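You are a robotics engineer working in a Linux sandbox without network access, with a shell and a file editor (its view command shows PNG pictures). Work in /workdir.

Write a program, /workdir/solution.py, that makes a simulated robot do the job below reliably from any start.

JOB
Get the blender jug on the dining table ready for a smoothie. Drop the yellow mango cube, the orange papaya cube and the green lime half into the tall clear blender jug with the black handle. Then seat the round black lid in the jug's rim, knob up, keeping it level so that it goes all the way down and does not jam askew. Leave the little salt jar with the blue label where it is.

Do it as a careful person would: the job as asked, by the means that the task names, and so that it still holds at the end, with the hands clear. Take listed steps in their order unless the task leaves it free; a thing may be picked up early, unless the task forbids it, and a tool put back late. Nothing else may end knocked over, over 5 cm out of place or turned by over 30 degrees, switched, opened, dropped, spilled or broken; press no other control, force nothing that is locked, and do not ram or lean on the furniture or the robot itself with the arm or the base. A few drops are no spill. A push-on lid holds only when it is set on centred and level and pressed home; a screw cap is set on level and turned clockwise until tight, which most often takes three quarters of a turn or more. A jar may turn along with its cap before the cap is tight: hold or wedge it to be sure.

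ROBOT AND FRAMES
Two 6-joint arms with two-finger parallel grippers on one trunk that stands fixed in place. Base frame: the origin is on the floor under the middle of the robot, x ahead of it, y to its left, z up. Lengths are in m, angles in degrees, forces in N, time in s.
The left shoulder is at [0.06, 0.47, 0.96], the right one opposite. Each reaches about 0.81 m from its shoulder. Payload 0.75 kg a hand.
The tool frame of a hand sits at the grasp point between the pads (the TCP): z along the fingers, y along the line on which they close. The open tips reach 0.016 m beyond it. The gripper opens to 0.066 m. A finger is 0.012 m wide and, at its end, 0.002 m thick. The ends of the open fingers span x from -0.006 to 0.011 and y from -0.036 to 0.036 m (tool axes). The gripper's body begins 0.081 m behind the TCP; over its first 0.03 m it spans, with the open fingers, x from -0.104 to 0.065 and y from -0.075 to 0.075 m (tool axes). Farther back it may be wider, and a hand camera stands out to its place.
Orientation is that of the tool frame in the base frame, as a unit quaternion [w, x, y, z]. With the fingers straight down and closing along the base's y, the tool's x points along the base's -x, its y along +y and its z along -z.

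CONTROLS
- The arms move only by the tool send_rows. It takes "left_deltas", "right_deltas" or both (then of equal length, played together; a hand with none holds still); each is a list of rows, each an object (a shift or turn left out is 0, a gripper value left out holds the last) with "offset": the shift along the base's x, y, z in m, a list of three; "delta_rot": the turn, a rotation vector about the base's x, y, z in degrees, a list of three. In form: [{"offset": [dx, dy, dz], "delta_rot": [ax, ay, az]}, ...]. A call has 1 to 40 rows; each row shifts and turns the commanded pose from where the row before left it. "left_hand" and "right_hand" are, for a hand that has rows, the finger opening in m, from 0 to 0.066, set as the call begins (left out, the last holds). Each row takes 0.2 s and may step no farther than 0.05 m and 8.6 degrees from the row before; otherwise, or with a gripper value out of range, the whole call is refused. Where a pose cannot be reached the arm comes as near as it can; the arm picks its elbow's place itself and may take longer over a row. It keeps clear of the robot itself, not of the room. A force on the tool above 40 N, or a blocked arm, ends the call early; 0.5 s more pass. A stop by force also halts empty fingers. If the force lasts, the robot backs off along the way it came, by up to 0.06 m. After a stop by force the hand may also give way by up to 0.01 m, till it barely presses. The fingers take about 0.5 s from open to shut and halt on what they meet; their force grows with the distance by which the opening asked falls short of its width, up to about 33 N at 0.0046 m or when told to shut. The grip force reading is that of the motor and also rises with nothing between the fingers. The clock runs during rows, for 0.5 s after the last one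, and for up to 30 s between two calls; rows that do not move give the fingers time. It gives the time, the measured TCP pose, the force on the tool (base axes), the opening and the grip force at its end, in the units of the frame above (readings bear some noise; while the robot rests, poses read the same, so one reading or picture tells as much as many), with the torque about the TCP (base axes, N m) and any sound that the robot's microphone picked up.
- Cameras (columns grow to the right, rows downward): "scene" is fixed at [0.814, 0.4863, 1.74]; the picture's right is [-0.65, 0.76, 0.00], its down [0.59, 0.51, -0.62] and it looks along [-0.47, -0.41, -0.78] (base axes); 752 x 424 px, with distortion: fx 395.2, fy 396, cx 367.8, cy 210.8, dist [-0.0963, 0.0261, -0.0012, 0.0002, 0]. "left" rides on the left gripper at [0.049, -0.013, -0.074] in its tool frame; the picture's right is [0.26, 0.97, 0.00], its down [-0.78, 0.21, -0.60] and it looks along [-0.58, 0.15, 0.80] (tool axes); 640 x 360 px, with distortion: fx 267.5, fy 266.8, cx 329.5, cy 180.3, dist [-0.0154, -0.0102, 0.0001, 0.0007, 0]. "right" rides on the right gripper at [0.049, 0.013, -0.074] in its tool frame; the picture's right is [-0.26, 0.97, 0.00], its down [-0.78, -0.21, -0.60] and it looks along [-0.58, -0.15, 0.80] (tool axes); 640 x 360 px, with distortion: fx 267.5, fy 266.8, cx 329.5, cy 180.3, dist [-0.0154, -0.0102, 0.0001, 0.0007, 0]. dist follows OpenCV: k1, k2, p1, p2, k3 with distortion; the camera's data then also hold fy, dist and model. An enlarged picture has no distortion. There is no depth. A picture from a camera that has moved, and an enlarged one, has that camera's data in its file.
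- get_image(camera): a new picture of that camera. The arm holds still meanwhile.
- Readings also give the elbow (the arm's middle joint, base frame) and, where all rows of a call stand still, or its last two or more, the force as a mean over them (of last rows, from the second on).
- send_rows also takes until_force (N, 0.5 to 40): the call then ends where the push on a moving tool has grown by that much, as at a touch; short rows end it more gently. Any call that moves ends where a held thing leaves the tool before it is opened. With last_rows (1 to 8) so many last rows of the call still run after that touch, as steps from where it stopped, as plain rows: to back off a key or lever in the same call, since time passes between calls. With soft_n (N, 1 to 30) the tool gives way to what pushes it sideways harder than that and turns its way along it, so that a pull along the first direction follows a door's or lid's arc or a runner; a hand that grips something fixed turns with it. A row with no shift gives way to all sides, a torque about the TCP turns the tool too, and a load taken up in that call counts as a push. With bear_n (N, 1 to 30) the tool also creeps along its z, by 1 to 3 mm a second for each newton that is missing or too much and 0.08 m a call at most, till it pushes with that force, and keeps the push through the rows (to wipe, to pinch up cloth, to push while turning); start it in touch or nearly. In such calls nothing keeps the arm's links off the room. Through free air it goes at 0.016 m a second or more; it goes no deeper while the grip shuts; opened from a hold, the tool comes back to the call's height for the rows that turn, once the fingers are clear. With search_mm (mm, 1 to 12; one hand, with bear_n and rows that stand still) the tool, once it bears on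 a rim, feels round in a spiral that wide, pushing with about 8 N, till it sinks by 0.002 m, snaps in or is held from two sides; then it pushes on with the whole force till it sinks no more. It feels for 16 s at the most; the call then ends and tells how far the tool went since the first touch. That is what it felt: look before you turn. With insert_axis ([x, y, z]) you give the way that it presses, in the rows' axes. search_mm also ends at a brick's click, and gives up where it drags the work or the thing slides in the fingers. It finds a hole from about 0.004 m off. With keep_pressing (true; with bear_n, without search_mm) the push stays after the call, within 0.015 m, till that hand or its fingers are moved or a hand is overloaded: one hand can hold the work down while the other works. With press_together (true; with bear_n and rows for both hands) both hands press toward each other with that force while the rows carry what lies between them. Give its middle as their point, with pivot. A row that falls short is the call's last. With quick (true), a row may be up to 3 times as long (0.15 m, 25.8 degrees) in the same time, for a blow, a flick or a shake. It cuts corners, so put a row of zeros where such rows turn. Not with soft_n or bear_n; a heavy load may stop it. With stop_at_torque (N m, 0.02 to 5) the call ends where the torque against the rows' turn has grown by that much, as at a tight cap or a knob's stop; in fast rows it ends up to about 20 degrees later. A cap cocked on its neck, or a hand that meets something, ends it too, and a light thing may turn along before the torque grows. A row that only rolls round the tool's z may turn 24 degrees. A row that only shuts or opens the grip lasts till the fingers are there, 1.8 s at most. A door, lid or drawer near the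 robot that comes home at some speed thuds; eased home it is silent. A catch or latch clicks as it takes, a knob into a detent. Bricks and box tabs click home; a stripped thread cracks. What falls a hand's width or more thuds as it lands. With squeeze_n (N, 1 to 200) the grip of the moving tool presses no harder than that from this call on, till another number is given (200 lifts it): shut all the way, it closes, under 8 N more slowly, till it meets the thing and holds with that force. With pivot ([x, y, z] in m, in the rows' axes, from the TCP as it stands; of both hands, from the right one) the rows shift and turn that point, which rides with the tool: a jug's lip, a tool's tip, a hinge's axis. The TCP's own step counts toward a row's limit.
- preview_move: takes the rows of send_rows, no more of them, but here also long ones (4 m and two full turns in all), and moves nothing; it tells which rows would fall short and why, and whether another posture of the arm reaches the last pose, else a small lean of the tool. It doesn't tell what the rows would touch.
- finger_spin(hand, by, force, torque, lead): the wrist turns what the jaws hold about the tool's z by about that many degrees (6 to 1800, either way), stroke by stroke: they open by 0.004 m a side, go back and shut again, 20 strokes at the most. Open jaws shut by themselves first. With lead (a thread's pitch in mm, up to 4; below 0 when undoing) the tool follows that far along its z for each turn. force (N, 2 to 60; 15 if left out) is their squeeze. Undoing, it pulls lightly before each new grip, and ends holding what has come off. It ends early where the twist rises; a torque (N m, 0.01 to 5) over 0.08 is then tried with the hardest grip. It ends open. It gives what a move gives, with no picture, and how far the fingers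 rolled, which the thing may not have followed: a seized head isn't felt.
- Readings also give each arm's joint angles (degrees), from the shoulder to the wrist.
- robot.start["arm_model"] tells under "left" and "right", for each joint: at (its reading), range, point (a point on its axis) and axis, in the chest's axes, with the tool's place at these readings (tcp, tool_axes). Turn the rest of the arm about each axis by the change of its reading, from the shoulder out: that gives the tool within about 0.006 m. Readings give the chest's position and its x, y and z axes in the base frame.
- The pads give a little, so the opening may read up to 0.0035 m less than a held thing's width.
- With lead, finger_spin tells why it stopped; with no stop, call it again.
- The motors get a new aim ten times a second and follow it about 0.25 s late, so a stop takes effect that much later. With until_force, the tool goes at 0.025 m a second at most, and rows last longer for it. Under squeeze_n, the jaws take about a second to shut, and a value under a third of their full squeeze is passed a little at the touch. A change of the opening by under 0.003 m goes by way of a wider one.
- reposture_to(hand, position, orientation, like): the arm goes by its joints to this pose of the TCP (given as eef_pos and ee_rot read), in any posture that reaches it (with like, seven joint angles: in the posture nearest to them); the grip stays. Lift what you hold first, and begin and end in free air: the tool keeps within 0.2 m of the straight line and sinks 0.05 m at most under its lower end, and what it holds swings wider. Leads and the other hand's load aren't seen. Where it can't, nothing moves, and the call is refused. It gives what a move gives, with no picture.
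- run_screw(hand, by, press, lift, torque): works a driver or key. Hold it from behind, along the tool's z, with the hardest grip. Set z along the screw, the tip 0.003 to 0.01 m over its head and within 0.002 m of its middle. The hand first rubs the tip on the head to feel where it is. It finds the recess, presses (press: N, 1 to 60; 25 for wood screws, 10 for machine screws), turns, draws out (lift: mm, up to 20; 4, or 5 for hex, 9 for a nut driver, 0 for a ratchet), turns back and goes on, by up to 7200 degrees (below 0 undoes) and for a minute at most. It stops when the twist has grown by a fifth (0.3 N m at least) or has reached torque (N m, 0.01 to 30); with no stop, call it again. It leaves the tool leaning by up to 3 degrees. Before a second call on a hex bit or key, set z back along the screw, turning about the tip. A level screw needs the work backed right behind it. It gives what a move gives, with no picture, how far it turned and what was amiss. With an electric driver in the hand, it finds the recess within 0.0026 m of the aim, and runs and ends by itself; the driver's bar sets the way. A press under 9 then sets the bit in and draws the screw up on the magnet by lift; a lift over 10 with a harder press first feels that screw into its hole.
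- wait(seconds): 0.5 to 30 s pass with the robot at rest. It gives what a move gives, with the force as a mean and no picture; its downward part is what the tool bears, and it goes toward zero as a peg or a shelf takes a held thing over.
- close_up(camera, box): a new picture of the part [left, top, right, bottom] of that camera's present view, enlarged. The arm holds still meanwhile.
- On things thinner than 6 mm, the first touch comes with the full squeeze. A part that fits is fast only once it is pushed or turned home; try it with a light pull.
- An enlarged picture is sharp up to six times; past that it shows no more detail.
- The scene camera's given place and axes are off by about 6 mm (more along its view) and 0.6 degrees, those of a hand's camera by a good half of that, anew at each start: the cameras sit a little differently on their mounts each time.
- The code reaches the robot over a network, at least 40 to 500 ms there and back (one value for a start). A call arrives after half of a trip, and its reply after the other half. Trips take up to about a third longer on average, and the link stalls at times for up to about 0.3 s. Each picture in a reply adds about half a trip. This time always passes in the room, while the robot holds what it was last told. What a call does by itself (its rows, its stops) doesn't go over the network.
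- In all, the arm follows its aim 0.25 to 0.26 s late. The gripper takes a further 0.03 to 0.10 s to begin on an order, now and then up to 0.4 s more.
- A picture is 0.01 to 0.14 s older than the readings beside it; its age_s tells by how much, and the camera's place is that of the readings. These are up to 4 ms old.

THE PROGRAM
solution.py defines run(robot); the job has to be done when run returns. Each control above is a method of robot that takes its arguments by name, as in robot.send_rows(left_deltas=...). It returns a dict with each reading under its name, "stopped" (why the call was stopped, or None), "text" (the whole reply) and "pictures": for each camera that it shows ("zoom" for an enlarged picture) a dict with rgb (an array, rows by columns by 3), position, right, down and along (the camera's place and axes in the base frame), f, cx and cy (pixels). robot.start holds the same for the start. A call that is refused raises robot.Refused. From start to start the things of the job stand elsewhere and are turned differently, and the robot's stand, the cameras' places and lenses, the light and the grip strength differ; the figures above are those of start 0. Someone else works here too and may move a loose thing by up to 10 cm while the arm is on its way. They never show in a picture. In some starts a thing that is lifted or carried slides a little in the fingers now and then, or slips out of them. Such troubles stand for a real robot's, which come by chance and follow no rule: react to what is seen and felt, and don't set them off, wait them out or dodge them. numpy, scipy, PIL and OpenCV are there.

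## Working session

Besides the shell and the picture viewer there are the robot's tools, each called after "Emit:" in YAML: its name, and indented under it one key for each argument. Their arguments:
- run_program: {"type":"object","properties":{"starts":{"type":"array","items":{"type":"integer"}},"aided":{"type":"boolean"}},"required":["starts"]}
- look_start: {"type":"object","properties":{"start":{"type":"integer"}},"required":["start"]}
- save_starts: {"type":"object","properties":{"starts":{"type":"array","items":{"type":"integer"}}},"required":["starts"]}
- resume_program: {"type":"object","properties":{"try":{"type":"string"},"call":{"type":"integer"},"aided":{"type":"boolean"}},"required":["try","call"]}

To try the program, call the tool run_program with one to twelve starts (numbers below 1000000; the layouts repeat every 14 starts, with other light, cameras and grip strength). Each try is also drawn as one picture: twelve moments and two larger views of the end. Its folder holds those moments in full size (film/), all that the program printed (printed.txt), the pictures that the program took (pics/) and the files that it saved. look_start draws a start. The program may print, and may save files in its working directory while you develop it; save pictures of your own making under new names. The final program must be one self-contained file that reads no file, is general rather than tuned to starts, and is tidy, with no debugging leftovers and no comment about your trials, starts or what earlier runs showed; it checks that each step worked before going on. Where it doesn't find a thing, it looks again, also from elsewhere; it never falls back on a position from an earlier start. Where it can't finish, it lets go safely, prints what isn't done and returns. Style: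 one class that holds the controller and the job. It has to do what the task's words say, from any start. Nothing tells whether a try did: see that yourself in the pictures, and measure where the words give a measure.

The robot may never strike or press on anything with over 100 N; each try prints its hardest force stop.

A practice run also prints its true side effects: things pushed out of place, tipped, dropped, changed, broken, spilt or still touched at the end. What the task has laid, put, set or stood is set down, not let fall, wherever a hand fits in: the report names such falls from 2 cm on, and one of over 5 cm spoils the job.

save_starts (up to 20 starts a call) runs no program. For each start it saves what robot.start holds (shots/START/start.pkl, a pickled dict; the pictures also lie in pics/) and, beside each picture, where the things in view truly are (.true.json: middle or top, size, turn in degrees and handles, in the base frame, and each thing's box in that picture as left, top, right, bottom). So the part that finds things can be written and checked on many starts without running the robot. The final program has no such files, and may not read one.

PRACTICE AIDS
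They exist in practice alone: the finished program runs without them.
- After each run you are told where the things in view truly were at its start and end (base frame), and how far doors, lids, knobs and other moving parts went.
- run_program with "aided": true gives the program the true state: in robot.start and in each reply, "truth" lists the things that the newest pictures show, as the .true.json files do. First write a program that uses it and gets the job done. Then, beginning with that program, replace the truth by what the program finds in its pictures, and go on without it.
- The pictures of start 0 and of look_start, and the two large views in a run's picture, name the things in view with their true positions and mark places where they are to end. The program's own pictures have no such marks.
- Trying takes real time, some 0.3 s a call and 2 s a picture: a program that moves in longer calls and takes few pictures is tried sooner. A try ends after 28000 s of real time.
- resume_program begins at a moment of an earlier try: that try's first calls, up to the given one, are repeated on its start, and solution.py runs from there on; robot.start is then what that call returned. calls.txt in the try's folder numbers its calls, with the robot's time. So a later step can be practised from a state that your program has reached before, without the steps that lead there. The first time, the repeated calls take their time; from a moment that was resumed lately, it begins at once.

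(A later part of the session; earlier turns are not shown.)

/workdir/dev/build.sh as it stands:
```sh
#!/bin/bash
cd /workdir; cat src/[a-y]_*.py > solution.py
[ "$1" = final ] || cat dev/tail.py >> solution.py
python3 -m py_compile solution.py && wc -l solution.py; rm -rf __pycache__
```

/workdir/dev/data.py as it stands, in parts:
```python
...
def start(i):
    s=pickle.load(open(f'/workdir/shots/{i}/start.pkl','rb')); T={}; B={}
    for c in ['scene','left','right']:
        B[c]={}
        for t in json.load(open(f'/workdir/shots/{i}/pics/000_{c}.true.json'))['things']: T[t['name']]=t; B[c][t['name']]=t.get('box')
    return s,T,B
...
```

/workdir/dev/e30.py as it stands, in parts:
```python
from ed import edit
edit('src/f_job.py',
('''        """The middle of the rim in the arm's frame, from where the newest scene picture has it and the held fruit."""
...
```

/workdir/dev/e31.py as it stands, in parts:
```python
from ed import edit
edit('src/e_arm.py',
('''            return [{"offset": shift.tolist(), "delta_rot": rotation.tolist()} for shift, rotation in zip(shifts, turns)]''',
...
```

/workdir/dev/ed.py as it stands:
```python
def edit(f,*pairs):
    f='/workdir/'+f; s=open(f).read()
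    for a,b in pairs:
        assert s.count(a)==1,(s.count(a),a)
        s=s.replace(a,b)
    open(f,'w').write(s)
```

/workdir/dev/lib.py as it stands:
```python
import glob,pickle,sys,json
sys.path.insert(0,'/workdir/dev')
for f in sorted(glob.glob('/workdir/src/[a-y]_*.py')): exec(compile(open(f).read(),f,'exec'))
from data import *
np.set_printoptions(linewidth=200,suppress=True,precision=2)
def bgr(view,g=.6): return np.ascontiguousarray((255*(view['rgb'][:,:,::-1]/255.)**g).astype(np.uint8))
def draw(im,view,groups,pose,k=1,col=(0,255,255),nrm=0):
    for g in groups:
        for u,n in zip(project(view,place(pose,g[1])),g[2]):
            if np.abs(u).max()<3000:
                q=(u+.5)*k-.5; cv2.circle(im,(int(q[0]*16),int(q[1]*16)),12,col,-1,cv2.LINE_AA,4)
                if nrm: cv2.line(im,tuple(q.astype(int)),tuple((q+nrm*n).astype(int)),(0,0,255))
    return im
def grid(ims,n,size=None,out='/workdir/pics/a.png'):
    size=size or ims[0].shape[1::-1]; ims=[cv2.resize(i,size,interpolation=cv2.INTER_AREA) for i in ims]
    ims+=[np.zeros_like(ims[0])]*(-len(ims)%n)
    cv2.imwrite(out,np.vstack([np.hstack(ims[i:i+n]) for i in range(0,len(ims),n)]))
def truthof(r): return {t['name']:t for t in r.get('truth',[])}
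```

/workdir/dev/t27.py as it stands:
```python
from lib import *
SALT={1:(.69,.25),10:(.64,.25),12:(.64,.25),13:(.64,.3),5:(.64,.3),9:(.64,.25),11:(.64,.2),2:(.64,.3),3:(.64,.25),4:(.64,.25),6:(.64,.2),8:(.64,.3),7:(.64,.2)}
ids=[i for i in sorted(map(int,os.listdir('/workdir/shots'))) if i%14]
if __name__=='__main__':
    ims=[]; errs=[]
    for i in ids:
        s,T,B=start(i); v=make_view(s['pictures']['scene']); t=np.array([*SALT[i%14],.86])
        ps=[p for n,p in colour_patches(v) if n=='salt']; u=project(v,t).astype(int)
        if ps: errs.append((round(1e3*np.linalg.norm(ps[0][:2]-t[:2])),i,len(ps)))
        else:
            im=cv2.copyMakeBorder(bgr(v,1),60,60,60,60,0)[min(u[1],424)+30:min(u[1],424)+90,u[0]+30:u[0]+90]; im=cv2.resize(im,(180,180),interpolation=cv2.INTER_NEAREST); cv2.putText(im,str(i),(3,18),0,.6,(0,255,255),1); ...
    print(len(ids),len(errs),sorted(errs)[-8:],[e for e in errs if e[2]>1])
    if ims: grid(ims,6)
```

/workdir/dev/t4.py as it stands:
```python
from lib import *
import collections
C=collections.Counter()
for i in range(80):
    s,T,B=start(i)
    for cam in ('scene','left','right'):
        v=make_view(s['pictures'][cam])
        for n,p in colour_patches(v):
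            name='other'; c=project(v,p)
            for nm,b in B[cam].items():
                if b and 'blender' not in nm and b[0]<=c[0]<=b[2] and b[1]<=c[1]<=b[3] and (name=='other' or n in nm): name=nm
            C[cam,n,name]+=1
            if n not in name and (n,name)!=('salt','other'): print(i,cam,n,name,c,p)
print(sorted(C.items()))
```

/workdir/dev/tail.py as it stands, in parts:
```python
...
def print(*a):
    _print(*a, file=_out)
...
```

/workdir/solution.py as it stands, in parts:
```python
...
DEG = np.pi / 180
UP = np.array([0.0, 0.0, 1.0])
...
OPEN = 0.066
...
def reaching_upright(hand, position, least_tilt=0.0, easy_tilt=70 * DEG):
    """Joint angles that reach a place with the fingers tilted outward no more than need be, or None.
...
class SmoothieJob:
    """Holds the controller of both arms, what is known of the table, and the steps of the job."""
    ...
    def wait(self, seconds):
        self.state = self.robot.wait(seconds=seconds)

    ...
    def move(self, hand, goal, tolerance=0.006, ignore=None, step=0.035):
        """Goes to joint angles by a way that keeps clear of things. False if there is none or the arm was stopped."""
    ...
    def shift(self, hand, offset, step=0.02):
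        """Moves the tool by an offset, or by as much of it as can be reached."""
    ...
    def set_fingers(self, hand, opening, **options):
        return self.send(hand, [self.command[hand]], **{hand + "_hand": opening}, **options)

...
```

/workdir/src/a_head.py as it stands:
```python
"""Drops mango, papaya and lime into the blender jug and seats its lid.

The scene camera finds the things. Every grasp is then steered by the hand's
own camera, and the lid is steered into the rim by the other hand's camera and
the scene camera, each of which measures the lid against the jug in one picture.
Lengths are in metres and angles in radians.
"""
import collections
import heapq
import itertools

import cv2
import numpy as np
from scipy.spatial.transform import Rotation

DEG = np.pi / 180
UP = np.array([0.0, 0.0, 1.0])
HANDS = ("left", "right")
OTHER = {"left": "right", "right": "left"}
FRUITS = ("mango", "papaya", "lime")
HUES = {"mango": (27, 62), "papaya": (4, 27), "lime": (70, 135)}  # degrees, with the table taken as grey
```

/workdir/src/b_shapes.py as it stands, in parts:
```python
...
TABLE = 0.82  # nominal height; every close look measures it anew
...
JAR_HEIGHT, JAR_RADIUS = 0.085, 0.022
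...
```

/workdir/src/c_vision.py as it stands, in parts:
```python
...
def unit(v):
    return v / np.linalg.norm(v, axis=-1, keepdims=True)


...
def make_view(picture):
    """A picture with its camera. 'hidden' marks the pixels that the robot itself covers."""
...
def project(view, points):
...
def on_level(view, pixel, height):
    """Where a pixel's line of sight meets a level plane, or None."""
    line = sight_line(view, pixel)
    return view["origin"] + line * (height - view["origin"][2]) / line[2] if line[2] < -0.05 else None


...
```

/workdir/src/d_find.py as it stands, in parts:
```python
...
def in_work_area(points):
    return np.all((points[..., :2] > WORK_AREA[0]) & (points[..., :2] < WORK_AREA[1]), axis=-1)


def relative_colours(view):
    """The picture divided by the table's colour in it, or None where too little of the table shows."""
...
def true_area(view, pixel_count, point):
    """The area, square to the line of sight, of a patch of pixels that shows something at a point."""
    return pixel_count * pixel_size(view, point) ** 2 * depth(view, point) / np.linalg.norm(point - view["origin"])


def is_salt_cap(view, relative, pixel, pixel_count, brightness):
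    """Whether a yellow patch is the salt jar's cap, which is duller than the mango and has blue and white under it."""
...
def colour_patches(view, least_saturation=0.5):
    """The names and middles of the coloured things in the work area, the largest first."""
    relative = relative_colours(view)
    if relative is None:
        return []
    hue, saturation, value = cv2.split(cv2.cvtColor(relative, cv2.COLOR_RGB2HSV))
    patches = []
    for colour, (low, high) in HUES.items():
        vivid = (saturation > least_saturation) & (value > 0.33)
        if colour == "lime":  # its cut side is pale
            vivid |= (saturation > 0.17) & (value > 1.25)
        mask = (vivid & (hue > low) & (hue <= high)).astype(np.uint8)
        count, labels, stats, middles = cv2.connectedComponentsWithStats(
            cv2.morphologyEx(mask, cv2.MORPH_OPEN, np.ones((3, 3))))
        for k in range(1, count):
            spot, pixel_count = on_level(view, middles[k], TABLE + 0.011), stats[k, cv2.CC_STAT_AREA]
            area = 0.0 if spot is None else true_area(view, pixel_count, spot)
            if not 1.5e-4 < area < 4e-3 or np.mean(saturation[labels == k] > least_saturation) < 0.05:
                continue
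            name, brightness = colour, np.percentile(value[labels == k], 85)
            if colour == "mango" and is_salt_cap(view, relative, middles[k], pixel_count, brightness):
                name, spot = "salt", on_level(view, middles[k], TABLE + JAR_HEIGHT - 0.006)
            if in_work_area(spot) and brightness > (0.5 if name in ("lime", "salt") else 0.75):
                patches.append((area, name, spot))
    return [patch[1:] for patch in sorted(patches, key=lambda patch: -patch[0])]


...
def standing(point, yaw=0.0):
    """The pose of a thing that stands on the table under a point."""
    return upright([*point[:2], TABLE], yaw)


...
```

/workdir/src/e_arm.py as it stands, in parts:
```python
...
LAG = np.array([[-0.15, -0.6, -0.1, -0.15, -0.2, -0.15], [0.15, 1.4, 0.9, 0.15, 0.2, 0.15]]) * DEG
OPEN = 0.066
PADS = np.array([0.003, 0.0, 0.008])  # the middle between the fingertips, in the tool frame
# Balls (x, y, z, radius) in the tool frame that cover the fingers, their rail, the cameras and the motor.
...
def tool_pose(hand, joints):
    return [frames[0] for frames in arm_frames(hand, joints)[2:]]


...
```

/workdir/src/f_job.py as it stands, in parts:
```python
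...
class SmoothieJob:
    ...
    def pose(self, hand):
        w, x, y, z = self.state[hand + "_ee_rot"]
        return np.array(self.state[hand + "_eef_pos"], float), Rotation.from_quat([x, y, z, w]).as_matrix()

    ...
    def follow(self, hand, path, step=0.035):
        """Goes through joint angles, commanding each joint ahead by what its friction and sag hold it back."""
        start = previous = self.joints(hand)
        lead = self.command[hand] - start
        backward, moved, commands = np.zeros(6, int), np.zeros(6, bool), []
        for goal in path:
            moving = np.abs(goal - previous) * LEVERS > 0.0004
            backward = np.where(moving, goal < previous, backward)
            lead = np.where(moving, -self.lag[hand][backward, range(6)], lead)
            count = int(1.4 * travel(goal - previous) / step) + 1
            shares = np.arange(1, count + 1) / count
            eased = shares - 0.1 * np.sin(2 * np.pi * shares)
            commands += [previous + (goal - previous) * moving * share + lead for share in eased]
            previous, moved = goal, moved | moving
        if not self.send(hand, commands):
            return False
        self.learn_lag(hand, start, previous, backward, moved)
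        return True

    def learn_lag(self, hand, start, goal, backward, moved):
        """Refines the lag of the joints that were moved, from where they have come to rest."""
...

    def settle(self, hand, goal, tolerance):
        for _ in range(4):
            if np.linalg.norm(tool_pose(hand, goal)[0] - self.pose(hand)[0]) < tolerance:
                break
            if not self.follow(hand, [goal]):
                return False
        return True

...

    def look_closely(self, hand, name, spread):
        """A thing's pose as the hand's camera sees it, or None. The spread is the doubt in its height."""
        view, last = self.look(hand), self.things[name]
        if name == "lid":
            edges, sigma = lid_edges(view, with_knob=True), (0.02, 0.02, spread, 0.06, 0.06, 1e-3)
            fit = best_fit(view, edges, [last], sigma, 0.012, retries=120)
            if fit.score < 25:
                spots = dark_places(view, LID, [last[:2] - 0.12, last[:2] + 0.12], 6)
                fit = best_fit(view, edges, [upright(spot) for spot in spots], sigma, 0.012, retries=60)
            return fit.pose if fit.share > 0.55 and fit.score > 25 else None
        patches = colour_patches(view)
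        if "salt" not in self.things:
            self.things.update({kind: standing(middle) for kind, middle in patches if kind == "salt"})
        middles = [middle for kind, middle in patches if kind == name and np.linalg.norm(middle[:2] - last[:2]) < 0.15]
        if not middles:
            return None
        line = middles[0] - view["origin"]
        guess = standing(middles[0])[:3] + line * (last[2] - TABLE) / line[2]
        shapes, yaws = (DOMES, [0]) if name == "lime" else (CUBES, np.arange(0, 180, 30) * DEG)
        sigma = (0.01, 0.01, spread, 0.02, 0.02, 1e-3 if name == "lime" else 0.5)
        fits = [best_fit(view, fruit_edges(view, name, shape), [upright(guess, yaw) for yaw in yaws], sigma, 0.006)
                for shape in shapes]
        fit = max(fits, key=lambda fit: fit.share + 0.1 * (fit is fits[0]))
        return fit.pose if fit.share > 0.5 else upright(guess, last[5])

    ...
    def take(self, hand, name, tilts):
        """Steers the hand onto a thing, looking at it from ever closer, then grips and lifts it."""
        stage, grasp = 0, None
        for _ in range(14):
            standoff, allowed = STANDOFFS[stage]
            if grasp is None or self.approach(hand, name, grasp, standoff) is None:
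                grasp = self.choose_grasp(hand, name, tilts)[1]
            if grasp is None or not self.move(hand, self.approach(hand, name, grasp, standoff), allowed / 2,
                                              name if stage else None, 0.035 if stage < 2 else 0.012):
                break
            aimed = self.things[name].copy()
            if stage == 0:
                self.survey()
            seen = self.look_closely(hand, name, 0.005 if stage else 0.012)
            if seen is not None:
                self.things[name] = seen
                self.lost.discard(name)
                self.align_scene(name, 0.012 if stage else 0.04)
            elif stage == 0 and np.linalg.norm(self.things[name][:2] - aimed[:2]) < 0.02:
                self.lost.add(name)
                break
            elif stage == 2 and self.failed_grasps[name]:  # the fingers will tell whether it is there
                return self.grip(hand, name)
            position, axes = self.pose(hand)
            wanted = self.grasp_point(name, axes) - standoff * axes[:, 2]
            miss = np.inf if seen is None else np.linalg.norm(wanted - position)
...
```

View /workdir/pics/a.png

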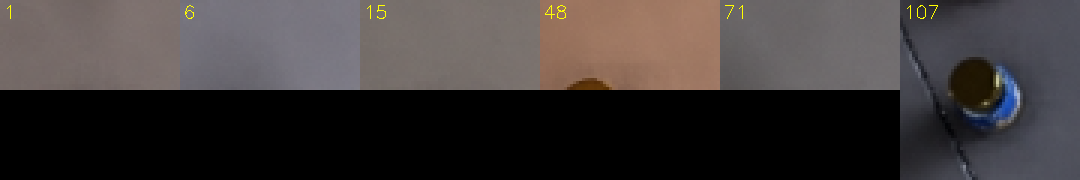

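```bash
cd /workdir/dev; cat > e32.py <<'E'
from ed import edit
edit('src/a_head.py',
('''HUES = {"mango": (27, 62), "papaya": (4, 27), "lime": (70, 135)}  # degrees, with the table taken as grey
''','''# Ranges of hue in degrees, with the table taken as grey.
HUES = {"mango": (27, 62), "papaya": (4, 27), "lime": (70, 135), "label": (200, 240)}
'''))
edit('src/d_find.py',
('''            vivid |= (saturation > 0.17) & (value > 1.25)
''','''            vivid |= (saturation > 0.17) & (value > 1.25)
        elif colour == "label":  # daylight on the black things is bluish too
            vivid = (saturation > 0.65) & (value > 0.9) & (view["hidden"] == 0)
'''),
('''            if colour == "mango" and is_salt_cap(view, relative, middles[k], pixel_count, brightness):
                name, spot = "salt", on_level(view, middles[k], TABLE + JAR_HEIGHT - 0.006)
            if in_work_area(spot) and''','''            if colour == "mango" and is_salt_cap(view, relative, middles[k], pixel_count, brightness):
                name, spot = "salt", on_level(view, middles[k], TABLE + JAR_HEIGHT - 0.006)
            elif colour == "label":  # it is on the jar's near side, and counts only where the cap is not made out
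                name, spot, area = "salt", on_level(view, middles[k], TABLE + 0.035), area / 100
                spot += 0.015 * unit((spot - view["origin"]) * (1, 1, 0))
            if in_work_area(spot) and'''))
edit('src/f_job.py',
('''        self.learn_lag(hand, start, previous, backward, moved)
        return True
''','''        if not self.feels_table(hand):
            self.learn_lag(hand, start, previous, backward, moved)
        return True
'''),
('''    def settle(self, hand, goal, tolerance):
        for _ in range(4):
            if np.linalg.norm(tool_pose(hand, goal)[0] - self.pose(hand)[0]) < tolerance:
''','''    def fingertip_height(self, hand):
        position, axes = self.pose(hand)
        return position[2] + FINGERTIP * axes[2, 2]

    def feels_table(self, hand):
        """Whether the fingertips are low and pushed up harder than the joints' friction can make it seem."""
        return self.fingertip_height(hand) < TABLE + 0.008 and self.state[hand + "_ft_force"][2] > 13

    def settle(self, hand, goal, tolerance):
        for _ in range(4):
            if np.linalg.norm(tool_pose(hand, goal)[0] - self.pose(hand)[0]) < tolerance or self.feels_table(hand):
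'''),
('''        if "salt" not in self.things:
            self.things.update({kind: standing(middle) for kind, middle in patches if kind == "salt"})
''','''        self.note_salt(view, [middle for kind, middle in patches if kind == "salt"])
'''),
('''    def look_closely(self, hand, name, spread):''','''    def note_salt(self, view, middles):
        """Takes the salt jar's place from a close look, if that is better than what is known of it."""
        if not middles or "salt" in self.scene_spots:
            return
        steep = unit(middles[0] - view["origin"])[2] < -0.55
        if "salt" not in self.things or steep and np.linalg.norm(middles[0][:2] - self.things["salt"][:2]) < 0.12:
            self.things["salt"] = standing(middles[0])

    def look_closely(self, hand, name, spread):'''),
('''        stage, grasp = 0, None
        for _ in range(14):''','''        stage, grasp, table = 0, None, -np.inf
        for _ in range(14):'''),
('''            aimed = self.things[name].copy()
            if stage == 0:
''','''            if self.feels_table(hand):
                self.things[name][2] = table = max(self.fingertip_height(hand) - 0.001, self.things[name][2] + 0.001)
                continue
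            aimed = self.things[name].copy()
            if stage == 0:
'''),
('''                self.things[name] = seen
                self.lost.discard(name)
                self.align''','''                seen[2] = max(seen[2], table)
                self.things[name] = seen
                self.lost.discard(name)
                self.align'''),
)
edit('src/e_arm.py',('''OPEN = 0.066
''','''OPEN, FINGERTIP = 0.066, 0.016
'''))
E
python3 e32.py; ./build.sh; python3 t27.py; sed -i 's/for i in range(80):/for i in [*range(80),101,107]:/' t4.py; python3 t4.py; cat > t28.py <<'E'
from t27 import *
out=[]
for i in ids:
    s,T,B=start(i); t=np.array(SALT[i%14])
    for c in ('scene','left','right'):
        v=make_view(s['pictures'][c])
        for k,p in enumerate([p for n,p in colour_patches(v) if n=='salt']): out.append((c,k,round(1e3*np.linalg.norm(p[:2]-t)),i))
for c in ('scene','left','right'):
    for k in range(3): print(c,k,len([o for o in out if o[:2]==(c,k)]),sorted([o[2:] for o in out if o[:2]==(c,k)])[-6:])
E
python3 t28.py
```

```text
1450 solution.py
76 70 [(17, 7, 1), (17, 13, 1), (17, 47, 1), (20, 17, 1), (20, 19, 1), (21, 36, 1), (22, 59, 1), (26, 21, 1)] [(10, 2, 2), (14, 16, 2), (14, 27, 2)]
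[(('left', 'lime', 'lime half'), 74), (('left', 'mango', 'mango chunk'), 78), (('left', 'papaya', 'papaya chunk'), 75), (('left', 'salt', 'other'), 137), (('scene', 'lime', 'lime half'), 82), (('scene', 'mango', 'mango chunk'), 82), (('scene', 'papaya', 'papaya chunk'), 82), (('scene', 'salt', 'other'), 79)]
scene 0 70 [(17, 47), (20, 17), (20, 19), (21, 36), (22, 59), (26, 21)]
scene 1 3 [(15, 16), (16, 2), (17, 27)]
scene 2 0 []
left 0 63 [(42, 47), (45, 57), (45, 71), (46, 1), (46, 15), (53, 29)]
left 1 62 [(44, 46), (44, 60), (46, 69), (47, 32), (50, 18), (52, 13)]
left 2 0 []
right 0 0 []
right 1 0 []
right 2 0 []
```

```bash
cd /workdir/dev; cat > t29.py <<'E'
from t27 import *
s,T,B=start(107); v=make_view(s['pictures']['scene']); rel=relative_colours(v); h,sa,va=cv2.split(cv2.cvtColor(rel,cv2.COLOR_RGB2HSV))
u=project(v,np.array([.64,.25,.86])).astype(int)
np.set_printoptions(linewidth=250)
for a,k in ((h,1),(sa,100),(va,100)): print((a[u[1]-8:u[1]+14:2,u[0]-4:u[0]+20:2]*k).astype(int))
for sat,val in ((.5,.7),(.55,.8),(.6,.9)):
  real=[];false=[]
  for i in ids:
    s,T,B=start(i); t=np.array([*SALT[i%14]])
    for c in ('scene','left'):
        v=make_view(s['pictures'][c]); rel=relative_colours(v)
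        if rel is None: continue
        h,sa,va=cv2.split(cv2.cvtColor(rel,cv2.COLOR_RGB2HSV))
        n,lab,st,mid=cv2.connectedComponentsWithStats(((h>200)&(h<240)&(sa>sat)&(va>val)).astype(np.uint8)); best=0
        for k in range(1,n):
            p=on_level(v,mid[k],TABLE+.035)
            if p is None or not in_work_area(p): continue
            a=true_area(v,st[k,4],p)
            if np.linalg.norm(p[:2]-t)<.08: best=max(best,a)
            else: false.append((round(a*1e6),i,c))
        if c=='scene': real.append(round(best*1e6))
  print(sat,val,np.percentile(real,[10,25,50,75]),real[-1],sorted(false)[-6:])
E
python3 t29.py
```

```text
[[ 39  40  45 210 215 219 225 220 222 217 201 211]
 [ 40  41  43  80 210 217 215 208 218 211 206 202]
 [ 40  41  45  60 191 214 216 209 212 217 218 211]
 [ 40  41  43  56 191 213 213 212 230 221 222 214]
 [ 39  40  43  47 209 214 212 202 232 225 223 212]
 [ 40  41  43  49 216 216 215 206 225 228 224 213]
 [ 43  49  47 217 217 217 217 101 202 209 219 215]
 [ 53  56 210 216 217 218 216  46 188 214 214 206]
 [207 212 216 217 218 217 178  53 207 214 205 202]
 [220 219 217 216 214  58  51 232 227 224 220 217]
 [224 222 220  51  43  43 233 226 235 224 221 208]]
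[[89 85 32 22 35 20  5  3  4  4  3  3]
 [90 91 75 13 36 43 17  4  4  4  3  3]
 [90 92 76 28 19 49 35  7  4  4  3  3]
 [91 94 80 34 22 52 33 10  4  5  4  4]
 [91 93 84 49 45 62 31  9  4  5  4  4]
 [92 86 70 28 70 74 40  8  5  4  3  3]
 [72 44 45 66 76 80 44  1  2  4  4  4]
 [33 28 36 64 76 74 25  6  1  6  5  4]
 [26 36 51 55 64 43  4  5  2  5  4  4]
 [73 75 55 24  4  4  5  1  5  5  5  5]
 [46 43 34  5 19  9  2  5  5  5  5  5]]
[[ 41  40  56 126 128  91  85  91  95  99  99 101]
 [ 42  42  44 147 157 129  89  89  92  96  99 100]
 [ 41  41  48 200 162 193 117  86  89  93  98 102]
 [ 41  40  47 166 108 216 185  86  86  91  97 103]
 [ 41  41  52  83  85 210 239 109  82  90  94 101]
 [ 42  50  63  64 109 214 232 125  78  92  96 102]
 [ 58 120  64  52 168 220 202 112  76  88  93  99]
 [ 51  51  53 133 203 201 179  88  82  88  96 102]
 [107  94 110 162 171 165 119  74  82  87  98 104]
 [ 77  79  99 122 130 123  75  78  86  91 101 106]
 [ 59  67  64  82  90  73  75  85  93 100 106 109]]
0.5 0.7 [  0.     2.25  95.   191.  ] 323 []
0.55 0.8 [  0.     0.     8.5  107.25] 200 []
0.6 0.9 [ 0.   0.   0.  41.5] 162 []
```

```bash
cd /workdir/dev; cat > e33.py <<'E'
from ed import edit
edit('src/a_head.py',
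('''# Ranges of hue in degrees, with the table taken as grey.
HUES = {"mango": (27, 62), "papaya": (4, 27), "lime": (70, 135), "label": (200, 240)}
''','''HUES = {"mango": (27, 62), "papaya": (4, 27), "lime": (70, 135)}  # degrees, with the table taken as grey
LEAST_BRIGHTNESS = {"mango": 0.75, "papaya": 0.75, "lime": 0.5, "salt": 0.3}  # as a share of the table's
'''))
edit('src/d_find.py',
('''        elif colour == "label":  # daylight on the black things is bluish too
            vivid = (saturation > 0.65) & (value > 0.9) & (view["hidden"] == 0)
''',''),
('''            elif colour == "label":  # it is on the jar's near side, and counts only where the cap is not made out
                name, spot, area = "salt", on_level(view, middles[k], TABLE + 0.035), area / 100
                spot += 0.015 * unit((spot - view["origin"]) * (1, 1, 0))
''',''),
('''brightness > (0.5 if name in ("lime", "salt") else 0.75):''','''brightness > LEAST_BRIGHTNESS[name]:'''))
E
python3 e33.py; ./build.sh; python3 t27.py; python3 t4.py; python3 t28.py | grep -v "\[\]"
```

```text
1445 solution.py
76 71 [(17, 7, 1), (17, 13, 1), (17, 47, 1), (20, 17, 1), (20, 19, 1), (21, 36, 1), (22, 59, 1), (26, 21, 1)] []
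[(('left', 'lime', 'lime half'), 74), (('left', 'mango', 'mango chunk'), 78), (('left', 'papaya', 'papaya chunk'), 75), (('left', 'salt', 'other'), 69), (('scene', 'lime', 'lime half'), 82), (('scene', 'mango', 'mango chunk'), 82), (('scene', 'papaya', 'papaya chunk'), 82), (('scene', 'salt', 'other'), 77)]
scene 0 71 [(17, 47), (20, 17), (20, 19), (21, 36), (22, 59), (26, 21)]
left 0 63 [(42, 47), (45, 57), (45, 71), (46, 1), (46, 15), (53, 29)]
```

Emit:
run_program:
  starts: [112,113,114,115,116,117,118,119,120,121,122,123]

```text
start 112: the program ran to its end; ended at 215 s after 118 calls; force stops 0; side effects: none; picture: runs/020_start112/film.png
truly, at the start (base frame, m): mango chunk middle [0.358, 0.138, 0.831], turned 4.0 degrees; blender jug middle [0.504, 0.065, 0.923], turned 151.0 degrees; papaya chunk middle [0.594, 0.301, 0.831], turned 77.0 degrees; lime half middle [0.313, 0.333, 0.833], turned 150.0 degrees; blender lid middle [0.39, -0.173, 0.839], turned -135.0 degrees
truly, at the end (base frame, m): mango chunk middle [0.543, 0.025, 0.861], turned -51.0 degrees; blender jug middle [0.504, 0.065, 0.923], turned 151.0 degrees; papaya chunk middle [0.561, 0.054, 0.858], turned 89.0 degrees; lime half middle [0.517, 0.07, 0.863], turned 127.0 degrees; blender lid middle [0.524, 0.053, 1.032], turned -115.0 degrees
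The lid is seated.
pictures 50 calls 118 time 214.7

start 113: the program ran to its end; ended at 210 s after 117 calls; force stops 0; side effects: none; picture: runs/020_start113/film.png
truly, at the start (base frame, m): mango chunk middle [0.431, 0.205, 0.831], turned 87.0 degrees; blender jug middle [0.434, 0.058, 0.923], turned -176.0 degrees; papaya chunk middle [0.509, 0.204, 0.831], turned -169.0 degrees; lime half middle [0.389, 0.386, 0.833], turned -8.0 degrees; blender lid middle [0.428, -0.214, 0.839], turned -120.0 degrees
truly, at the end (base frame, m): mango chunk middle [0.486, 0.049, 0.859], turned 118.0 degrees; blender jug middle [0.434, 0.059, 0.923], turned -177.0 degrees; papaya chunk middle [0.429, 0.071, 0.86], turned 167.0 degrees; lime half middle [0.45, 0.035, 0.869], turned -42.0 degrees; blender lid middle [0.457, 0.06, 1.032], turned -103.0 degrees
The lid is seated.
pictures 52 calls 117 time 209.5

start 114: the program ran to its end; ended at 200 s after 122 calls; force stops 0; side effects: none; picture: runs/020_start114/film.png
truly, at the start (base frame, m): mango chunk middle [0.402, 0.282, 0.831], turned 124.0 degrees; blender jug middle [0.469, 0.075, 0.923], turned 159.0 degrees; papaya chunk middle [0.498, 0.241, 0.831], turned -53.0 degrees; lime half middle [0.376, 0.42, 0.833], turned 57.0 degrees; blender lid middle [0.43, -0.185, 0.839], turned 106.0 degrees
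truly, at the end (base frame, m): mango chunk middle [0.471, 0.088, 0.86], turned 99.0 degrees; blender jug middle [0.469, 0.075, 0.923], turned 159.0 degrees; papaya chunk middle [0.516, 0.046, 0.858], turned 137.0 degrees; lime half middle [0.5, 0.059, 0.886], turned 31.0 degrees; blender lid middle [0.491, 0.067, 1.032], turned 117.0 degrees
The lid is seated.
pictures 53 calls 122 time 199.8

start 115: the program ran to its end; ended at 232 s after 143 calls; force stops 0; side effects: none; picture: runs/020_start115/film.png
truly, at the start (base frame, m): mango chunk middle [0.452, 0.163, 0.831], turned 110.0 degrees; blender jug middle [0.528, -0.008, 0.923], turned 129.0 degrees; papaya chunk middle [0.557, 0.324, 0.831], turned 177.0 degrees; lime half middle [0.37, 0.401, 0.833], turned -126.0 degrees; blender lid middle [0.488, -0.231, 0.839], turned -95.0 degrees
truly, at the end (base frame, m): mango chunk middle [0.511, -0.027, 0.86], turned -178.0 degrees; blender jug middle [0.528, -0.008, 0.923], turned 129.0 degrees; papaya chunk middle [0.571, -0.007, 0.858], turned 123.0 degrees; lime half middle [0.57, -0.05, 0.872], turned -124.0 degrees; blender lid middle [0.545, -0.026, 1.032], turned -81.0 degrees
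[ 96 t153.3] look_closely r lid NOT SEEN 0.69 40
The lid is seated.
pictures 55 calls 143 time 231.6

start 116: the program ran to its end; ended at 212 s after 145 calls; force stops 0; side effects: none; picture: runs/020_start116/film.png
truly, at the start (base frame, m): mango chunk middle [0.367, 0.245, 0.831], turned -83.0 degrees; blender jug middle [0.459, 0.043, 0.923], turned 94.0 degrees; papaya chunk middle [0.618, 0.351, 0.831], turned 164.0 degrees; lime half middle [0.349, 0.414, 0.833], turned -69.0 degrees; blender lid middle [0.421, -0.262, 0.839], turned -4.0 degrees
truly, at the end (base frame, m): mango chunk middle [0.481, -0.008, 0.859], turned 142.0 degrees; blender jug middle [0.459, 0.043, 0.923], turned 93.0 degrees; papaya chunk middle [0.466, 0.051, 0.857], turned 172.0 degrees; lime half middle [0.439, 0.012, 0.863], turned -94.0 degrees; blender lid middle [0.459, 0.019, 1.032], turned 9.0 degrees
[ 95 t143.3] grip lid -> False width 0.0662
[ 95 t143.3] take lid FAILED
The lid is seated.
pictures 57 calls 145 time 211.8

start 117: the program ran to its end; ended at 202 s after 114 calls; force stops 0; side effects: none; picture: runs/020_start117/film.png
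truly, at the start (base frame, m): mango chunk middle [0.423, 0.385, 0.831], turned 76.0 degrees; blender jug middle [0.48, 0.12, 0.923], turned -157.0 degrees; papaya chunk middle [0.477, 0.292, 0.831], turned -82.0 degrees; lime half middle [0.319, 0.434, 0.833], turned -112.0 degrees; blender lid middle [0.366, -0.21, 0.839], turned 15.0 degrees
truly, at the end (base frame, m): mango chunk middle [0.538, 0.134, 0.86], turned -179.0 degrees; blender jug middle [0.48, 0.12, 0.923], turned -157.0 degrees; papaya chunk middle [0.482, 0.101, 0.86], turned -123.0 degrees; lime half middle [0.488, 0.148, 0.863], turned -170.0 degrees; blender lid middle [0.503, 0.129, 1.032], turned 43.0 degrees
The lid is seated.
pictures 50 calls 114 time 201.7

start 118: the program ran to its end; ended at 207 s after 123 calls; force stops 0; side effects: none; picture: runs/020_start118/film.png
truly, at the start (base frame, m): mango chunk middle [0.31, 0.143, 0.831], turned -41.0 degrees; blender jug middle [0.52, -0.019, 0.923], turned -177.0 degrees; papaya chunk middle [0.412, 0.126, 0.831], turned 134.0 degrees; lime half middle [0.3, 0.236, 0.833], turned -86.0 degrees; blender lid middle [0.505, -0.218, 0.839], turned 40.0 degrees
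truly, at the end (base frame, m): mango chunk middle [0.579, -0.009, 0.86], turned 25.0 degrees; blender jug middle [0.52, -0.019, 0.923], turned -177.0 degrees; papaya chunk middle [0.531, 0.014, 0.858], turned 22.0 degrees; lime half middle [0.555, -0.053, 0.871], turned -104.0 degrees; blender lid middle [0.543, -0.019, 1.032], turned 51.0 degrees
The lid is seated.
pictures 52 calls 123 time 206.4

start 119: the program ran to its end; ended at 199 s after 128 calls; force stops 0; side effects: none; picture: runs/020_start119/film.png
truly, at the start (base frame, m): mango chunk middle [0.387, 0.042, 0.831], turned -136.0 degrees; blender jug middle [0.595, -0.005, 0.923], turned 98.0 degrees; papaya chunk middle [0.606, 0.314, 0.831], turned -27.0 degrees; lime half middle [0.295, 0.272, 0.833], turned -129.0 degrees; blender lid middle [0.406, -0.207, 0.839], turned 79.0 degrees
truly, at the end (base frame, m): mango chunk middle [0.583, 0.002, 0.859], turned -154.0 degrees; blender jug middle [0.595, -0.005, 0.923], turned 98.0 degrees; papaya chunk middle [0.628, -0.02, 0.858], turned -160.0 degrees; lime half middle [0.563, -0.041, 0.868], turned -48.0 degrees; blender lid middle [0.598, -0.03, 1.032], turned 79.0 degrees
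The lid is seated.
pictures 52 calls 128 time 198.7

start 120: the program ran to its end; ended at 159 s after 101 calls; force stops 0; side effects: none; picture: runs/020_start120/film.png
truly, at the start (base frame, m): mango chunk middle [0.336, 0.22, 0.831], turned 102.0 degrees; blender jug middle [0.483, 0.059, 0.923], turned 1.0 degrees; papaya chunk middle [0.539, 0.313, 0.831], turned 140.0 degrees; lime half middle [0.318, 0.39, 0.833], turned -172.0 degrees; blender lid middle [0.452, -0.208, 0.839], turned -102.0 degrees
truly, at the end (base frame, m): mango chunk middle [0.478, 0.033, 0.858], turned 37.0 degrees; blender jug middle [0.483, 0.059, 0.923], turned 1.0 degrees; papaya chunk middle [0.431, 0.078, 0.858], turned -121.0 degrees; lime half middle [0.459, 0.06, 0.874], turned 157.0 degrees; blender lid middle [0.458, 0.061, 1.032], turned -82.0 degrees
The lid is seated.
pictures 47 calls 101 time 158.9

start 121: the program ran to its end; ended at 171 s after 109 calls; force stops 0; side effects: none; picture: runs/020_start121/film.png
truly, at the start (base frame, m): mango chunk middle [0.355, 0.192, 0.831], turned -60.0 degrees; blender jug middle [0.438, 0.029, 0.923], turned 101.0 degrees; papaya chunk middle [0.597, 0.153, 0.831], turned -128.0 degrees; lime half middle [0.4, 0.362, 0.833], turned 145.0 degrees; blender lid middle [0.452, -0.251, 0.839], turned 136.0 degrees
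truly, at the end (base frame, m): mango chunk middle [0.412, 0.019, 0.859], turned 68.0 degrees; blender jug middle [0.438, 0.029, 0.923], turned 101.0 degrees; papaya chunk middle [0.432, -0.03, 0.86], turned 79.0 degrees; lime half middle [0.468, -0.01, 0.871], turned 138.0 degrees; blender lid middle [0.443, 0.002, 1.032], turned 159.0 degrees
The lid is seated.
pictures 49 calls 109 time 170.8

start 122: the program ran to its end; ended at 171 s after 108 calls; force stops 0; side effects: none; picture: runs/020_start122/film.png
truly, at the start (base frame, m): mango chunk middle [0.403, 0.243, 0.831], turned -27.0 degrees; blender jug middle [0.566, 0.046, 0.923], turned -5.0 degrees; papaya chunk middle [0.49, 0.255, 0.831], turned -48.0 degrees; lime half middle [0.318, 0.364, 0.833], turned -7.0 degrees; blender lid middle [0.359, -0.081, 0.839], turned 101.0 degrees
truly, at the end (base frame, m): mango chunk middle [0.506, 0.041, 0.858], turned 104.0 degrees; blender jug middle [0.566, 0.046, 0.923], turned -5.0 degrees; papaya chunk middle [0.569, 0.067, 0.859], turned 35.0 degrees; lime half middle [0.549, 0.024, 0.865], turned -39.0 degrees; blender lid middle [0.544, 0.05, 1.032], turned 123.0 degrees
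The lid is seated.
pictures 48 calls 108 time 170.5

start 123: the program ran to its end; ended at 207 s after 130 calls; force stops 0; side effects: none; picture: runs/020_start123/film.png
truly, at the start (base frame, m): mango chunk middle [0.375, 0.174, 0.831], turned 102.0 degrees; blender jug middle [0.469, -0.005, 0.923], turned -55.0 degrees; papaya chunk middle [0.514, 0.169, 0.831], turned -136.0 degrees; lime half middle [0.363, 0.365, 0.833], turned -21.0 degrees; blender lid middle [0.469, -0.246, 0.839], turned -97.0 degrees
truly, at the end (base frame, m): mango chunk middle [0.423, 0.008, 0.857], turned -74.0 degrees; blender jug middle [0.469, -0.005, 0.923], turned -55.0 degrees; papaya chunk middle [0.452, 0.047, 0.858], turned 5.0 degrees; lime half middle [0.488, 0.001, 0.871], turned -96.0 degrees; blender lid middle [0.454, 0.016, 1.032], turned -77.0 degrees
   !! call 82 STOPPED stopped in row 7 (right hand): the held thing left the tool; the commanded pose is now the measured one
[ 85 t139.1] grip lid -> False width 0.066
[ 85 t139.1] take lid FAILED
The lid is seated.
pictures 53 calls 130 time 206.9
```

```bash
cd /workdir/dev; cat > faults.py <<'E'

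# ---- injected faults (practice only)
_done = set()
def _once(k):
    if k in _done: return False
    _done.add(k); return True
def _slip(j, h):
    j.set_fingers(h, OPEN); j.shift(h, 0.06 * UP); j.set_fingers(h, 0.0); j.wait(2.0); print('!! INJECTED slip')
_lu = SmoothieJob.line_up_lid
def _lu2(j, h):
    r = _lu(j, h)
    if 'A' in FAULTS and _once('lid'):
        j.shift(h, np.array([0.004, 0.010, -0.003]) * np.random.default_rng().choice([-1, 1], 3) ** np.array([1, 1, 2])); _slip(j, h); return False
    return r
SmoothieJob.line_up_lid = _lu2
_dj = SmoothieJob.drop_in_jug
def _dj2(j, h):
    n = j.held[h]
    if 'C' in FAULTS and n != 'papaya' and _once(n):
        j.move(h, reaching_upright(h, j.pose(h)[0] + 0.1 * UP, 20 * DEG)); _slip(j, h)
    if 'B' in FAULTS and n == 'papaya' and _once('jug'):
        j.things['jug'][:2] += (0.03, -0.065); j.handle = np.arange(0, 360, 20) * DEG; print('!! INJECTED jug error')
    return _dj(j, h)
SmoothieJob.drop_in_jug = _dj2
E
./build.sh; echo "FAULTS='ABC'" >> ../solution.py; cat faults.py >> ../solution.py; python3 -m py_compile ../solution.py; rm -rf ../__pycache__
```

```text
1445 solution.py
```

Emit:
run_program:
  starts: [2,5,7,27]
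  aided: true

```text
start 2: the program ran to its end; ended at 360 s after 213 calls; force stops 0; side effects: none; picture: runs/021_start2/film.png
truly, at the start (base frame, m): mango chunk middle [0.402, 0.282, 0.831], turned 124.0 degrees; blender jug middle [0.469, 0.075, 0.923], turned 159.0 degrees; papaya chunk middle [0.498, 0.241, 0.831], turned -53.0 degrees; lime half middle [0.376, 0.42, 0.833], turned 57.0 degrees; blender lid middle [0.43, -0.185, 0.839], turned 106.0 degrees
truly, at the end (base frame, m): mango chunk middle [0.474, 0.038, 0.861], turned -121.0 degrees; blender jug middle [0.468, 0.075, 0.923], turned 159.0 degrees; papaya chunk middle [0.525, 0.068, 0.857], turned 94.0 degrees; lime half middle [0.477, 0.085, 0.863], turned 2.0 degrees; blender lid middle [0.492, 0.063, 1.032], turned 116.0 degrees
!! INJECTED slip
!! INJECTED jug error
!! INJECTED slip
!! INJECTED slip
The lid is seated.
pictures 80 calls 213 time 360.4

start 5: the program ran to its end; ended at 348 s after 222 calls; force stops 0; side effects: none; picture: runs/021_start5/film.png
truly, at the start (base frame, m): mango chunk middle [0.423, 0.385, 0.831], turned 76.0 degrees; blender jug middle [0.48, 0.12, 0.923], turned -157.0 degrees; papaya chunk middle [0.477, 0.292, 0.831], turned -82.0 degrees; lime half middle [0.319, 0.434, 0.833], turned -112.0 degrees; blender lid middle [0.366, -0.21, 0.839], turned 15.0 degrees
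truly, at the end (base frame, m): mango chunk middle [0.47, 0.134, 0.86], turned 5.0 degrees; blender jug middle [0.48, 0.12, 0.923], turned -158.0 degrees; papaya chunk middle [0.523, 0.101, 0.859], turned 35.0 degrees; lime half middle [0.498, 0.118, 0.877], turned -147.0 degrees; blender lid middle [0.505, 0.128, 1.032], turned 41.0 degrees
!! INJECTED slip
!! INJECTED jug error
!! INJECTED slip
!! INJECTED slip
The lid is seated.
pictures 86 calls 222 time 348.1

start 7: the program ran to its end; ended at 430 s after 261 calls; force stops 3, the hardest at 40 N; side effects: none; picture: runs/021_start7/film.png
truly, at the start (base frame, m): mango chunk middle [0.387, 0.042, 0.831], turned -136.0 degrees; blender jug middle [0.595, -0.005, 0.923], turned 98.0 degrees; papaya chunk middle [0.606, 0.314, 0.831], turned -27.0 degrees; lime half middle [0.295, 0.272, 0.833], turned -129.0 degrees; blender lid middle [0.406, -0.207, 0.839], turned 79.0 degrees
truly, at the end (base frame, m): mango chunk middle [0.629, -0.011, 0.86], turned -149.0 degrees; blender jug middle [0.595, -0.005, 0.923], turned 98.0 degrees; papaya chunk middle [0.616, -0.054, 0.859], turned -26.0 degrees; lime half middle [0.562, -0.029, 0.867], turned -68.0 degrees; blender lid middle [0.599, -0.028, 1.032], turned 81.0 degrees
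!! INJECTED slip
!! INJECTED jug error
!! INJECTED slip
!! INJECTED slip
   !! call 193 STOPPED stopped in row 5 (right hand): the force on the tool passed its limit at 40 N (the readings are from after 
[193 t324.1] line_up_lid FAILED
   !! call 195 STOPPED stopped in row 4 (right hand): the force on the tool passed its limit at 40 N (the readings are from after 
   !! call 196 STOPPED stopped in row 4 (right hand): the force on the tool passed its limit at 40 N (the readings are from after 
[196 t328.9] move r ok=False calls 2 at (592.4 -40.9 1082.7) err (151.7 120.2 -41.7)
[204 t352.2] put_down -> True
The lid is seated.
pictures 93 calls 261 time 430.3

start 27: the program ran to its end; ended at 359 s after 203 calls; force stops 0; side effects: none; picture: runs/021_start27/film.png
truly, at the start (base frame, m): mango chunk middle [0.37, 0.374, 0.831], turned -138.0 degrees; blender jug middle [0.616, 0.07, 0.923], turned -39.0 degrees; papaya chunk middle [0.636, 0.36, 0.831], turned -100.0 degrees; lime half middle [0.295, 0.409, 0.833], turned -143.0 degrees; blender lid middle [0.382, -0.204, 0.839], turned -30.0 degrees
truly, at the end (base frame, m): mango chunk middle [0.606, 0.052, 0.86], turned 117.0 degrees; blender jug middle [0.616, 0.07, 0.923], turned -39.0 degrees; papaya chunk middle [0.623, 0.104, 0.86], turned 8.0 degrees; lime half middle [0.575, 0.089, 0.863], turned -170.0 degrees; blender lid middle [0.601, 0.096, 1.04], turned -2.0 degrees
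!! INJECTED slip
!! INJECTED jug error
!! INJECTED slip
[174 t310.1] measure_lid (-9.7 3.8 60.5)(-0.9 -0.7) TRUE (-12.3 3.1 62.5) tilt 1 | r (-9.7 3.8 60.5)(-0.9 -0.7) 0.92/115 0.77/165 
[181 t318.5] measure_lid (-0.3 -0.6 20.8)(0.5 0.1) TRUE (-0.3 0.1 21.5) tilt 0 | r (-0.3 -0.6 20.8)(0.5 0.1) 0.94/104 0.77/137 | s
!! INJECTED slip
[199 t353.2] take lid FAILED
[201 t357.3] take lid FAILED
[202 t357.3] take lid FAILED
[203 t357.3] take lid FAILED
Not done: the lid is not seated.
pictures 76 calls 203 time 357.3
```

```bash
cd /workdir; for s in 27 7; do echo == $s; n=$(grep -n "INJECTED slip" runs/021_start$s/trace.txt | tail -1 | cut -d: -f1); tail -n +$n runs/021_start$s/trace.txt | head -24 | cut -c1-190; done; for s in 2 5; do echo == $s; n=$(grep -n "INJECTED slip" runs/021_start$s/trace.txt | tail -1 | cut -d: -f1); tail -n +$n runs/021_start$s/trace.txt | head -7 | cut -c1-150; done
```

```text
== 27
!! INJECTED slip
[188 t332.7] release l at (598.6 101.8 1159.4) tilt 53 jug est (3.1 0.2 -10.7) shift (-22.0 -3.3 -4.7)
[191 t337.4] measure_lid (5.9 12.5 6.5)(9.2 -5.2) TRUE (4.7 10.1 7.5) tilt 11 | r (7.6 12.3 6.9)(9.3 -5.0) 0.95/123 0.76/113 | s (2.1 15.3 10.8)(9.4 -5.4) 0.96/120 0.79/85
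[198 t349.9] look_closely l lid tilt 61 in tool (7.4 2.8 126.6) vs true (7.5 1.7 -20.1) lean/yaw (14.2 -5.5 -0.0) share 0.82
[199 t353.2] take lid FAILED
[201 t357.3] take lid FAILED
[202 t357.3] take lid FAILED
[203 t357.3] take lid FAILED
Not done: the lid is not seated.
pictures 76 calls 203 time 357.3
== 7
!! INJECTED slip
[155 t265.4] release r at (597.4 -28.9 1134.6) tilt 57 jug est (1.7 -3.5 -0.6) shift (11.1 -19.1 -5.6)
[158 t270.9] measure_lid (2.5 12.1 6.2)(8.9 -2.0) TRUE (1.5 10.1 7.5) tilt 9 | l (3.1 12.2 6.3)(8.5 -1.9) 0.88/134 0.80/116 | s (1.6 10.7 7.8)(9.3 -2.0) 0.91/114 0.84/92
[164 t281.6] look_closely r lid tilt 60 in tool (10.0 -1.7 125.3) vs true (1.7 -3.0 -4.8) lean/yaw (8.9 -1.4 0.0) share 0.85
[168 t286.2] look_closely r lid tilt 59 in tool (-2.2 -0.4 38.6) vs true (2.3 -3.6 -2.9) lean/yaw (8.9 -1.3 -0.0) share 0.84
[170 t289.4] look_closely r lid tilt 59 in tool (1.2 -3.0 -0.2) vs true (1.8 -4.4 -2.6) lean/yaw (8.5 -2.2 0.0) share 0.83
[172 t294.8] grip lid -> True width 0.0504
[181 t306.5] post_watcher left (2.7 12.7 -4.4) (2.9 -0.8) scene (5.0 -8.0 -1.1) (-0.2 0.2) 0.87/168 0.86/169
[185 t314.3] measure_lid (2.8 1.7 46.7)(6.8 -2.9) TRUE (1.5 0.1 47.5) tilt 8 | l (1.1 3.4 48.1)(6.2 -2.8) 0.89/97 0.83/161 | s (1.6 -0.0 49.0)(8.0 -2.8) 0.90/46 0.80/107
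[192 t322.2] measure_lid (1.2 0.1 46.0)(0.7 0.0) TRUE (0.5 1.1 47.5) tilt 0 | l (1.4 0.6 46.6)(0.1 -0.2) 0.90/97 0.82/157 | s (0.1 -0.7 47.0)(1.3 0.7) 0.92/59 0.81/114
   !! call 193 STOPPED stopped in row 5 (right hand): the force on the tool passed its limit at 40 N (the readings are from after the stop); the commanded pose is now the me
[193 t324.1] line_up_lid FAILED
   !! call 195 STOPPED stopped in row 4 (right hand): the force on the tool passed its limit at 40 N (the readings are from after the stop); the commanded pose is now the me
   !! call 196 STOPPED stopped in row 4 (right hand): the force on the tool passed its limit at 40 N (the readings are from after the stop); the commanded pose is now the me
[196 t328.9] move r ok=False calls 2 at (592.4 -40.9 1082.7) err (151.7 120.2 -41.7)
[203 t349.6] release r at (381.6 -140.0 862.6) tilt 52 jug est (1.7 -9.3 -0.3) shift (11.1 -19.1 -5.6)
[204 t352.2] put_down -> True
[209 t361.9] look_closely r lid tilt 55 in tool (0.6 5.8 133.1) vs true (5.8 -8.7 -4.6) lean/yaw (-0.0 0.0 0.0) share 0.83
[213 t367.1] look_closely r lid tilt 55 in tool (-4.0 -2.9 38.4) vs true (7.8 -9.1 -2.2) lean/yaw (0.0 0.2 0.0) share 0.82
[215 t368.3] look_closely r lid tilt 55 in tool (2.7 2.0 40.4) vs true (7.2 -8.4 -2.6) lean/yaw (-0.1 0.5 0.0) share 0.81
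[218 t372.1] look_closely r lid tilt 55 in tool (-1.8 -0.4 -1.8) vs true (7.0 -8.5 -1.2) lean/yaw (-0.7 0.4 0.0) share 0.78
[220 t379.3] grip lid -> True width 0.0492
[227 t387.5] post_watcher left (1.9 11.6 -4.2) (2.8 -0.8) scene (5.7 -8.1 -0.3) (-0.1 0.0) 0.83/149 0.82/149
[232 t398.4] move r ok=True calls 5 at (601.8 -41.3 1102.2) err (1.5 -0.9 -1.7)
== 2
!! INJECTED slip
[152 t258.9] release r at (497.0 44.6 1142.3) tilt 52 jug est (-2.3 -1.5 5.9) shift (2.1 -0.5 -3.4)
[155 t264.2] measure_lid (4.4 -12.1 6.2)(-8.7 -3.3) TRUE (2.4 -8.9 7.5) tilt 9 | l (6.2 -14.2 5.3)(-8.5 -3.7) 0.82/107 0.72/108 | s (4.8 -9.5 9.0)(-9.
[161 t275.3] look_closely l lid tilt 59 in tool (11.5 3.3 127.3) vs true (1.1 -1.0 -4.9) lean/yaw (-9.4 -2.6 0.0) share 0.82
[165 t281.6] move l ok=True calls 4 at (465.6 82.6 1078.5) err (-0.5 -1.8 -1.5)
[166 t281.6] look_closely l lid tilt 59 in tool (-2.1 3.9 37.1) vs true (2.2 0.8 -2.9) lean/yaw (-9.4 -2.7 0.0) share 0.77
[169 t289.2] look_closely l lid tilt 59 in tool (0.9 -2.1 40.3) vs true (1.7 0.5 -3.1) lean/yaw (-9.4 -2.8 0.0) share 0.77
== 5
!! INJECTED slip
[163 t266.6] release l at (502.0 126.3 1182.4) tilt 61 jug est (2.3 4.2 5.8) shift (-7.9 -6.0 -0.7)
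[166 t270.7] measure_lid (2.5 -14.1 6.8)(-9.5 -2.4) TRUE (1.7 -10.9 7.5) tilt 10 | r (3.9 -11.8 5.4)(-9.5 -2.2) 0.81/124 0.85/125 | s (1.3 -16.7 4.2)(
[171 t279.8] look_closely l lid tilt 58 in tool (-13.8 -7.8 112.0) vs true (0.6 -5.0 9.3) lean/yaw (-13.7 -2.8 0.0) share 0.87
[174 t283.2] look_closely l lid tilt 59 in tool (2.0 4.6 41.4) vs true (4.0 -3.0 7.4) lean/yaw (-13.1 -1.4 0.0) share 0.80
[177 t290.3] look_closely l lid tilt 59 in tool (1.9 -2.0 36.4) vs true (1.0 -1.1 7.1) lean/yaw (-13.6 -2.0 -0.0) share 0.86
[182 t296.9] move l ok=True calls 5 at (500.6 122.7 1074.1) err (0.1 0.5 2.8)
```

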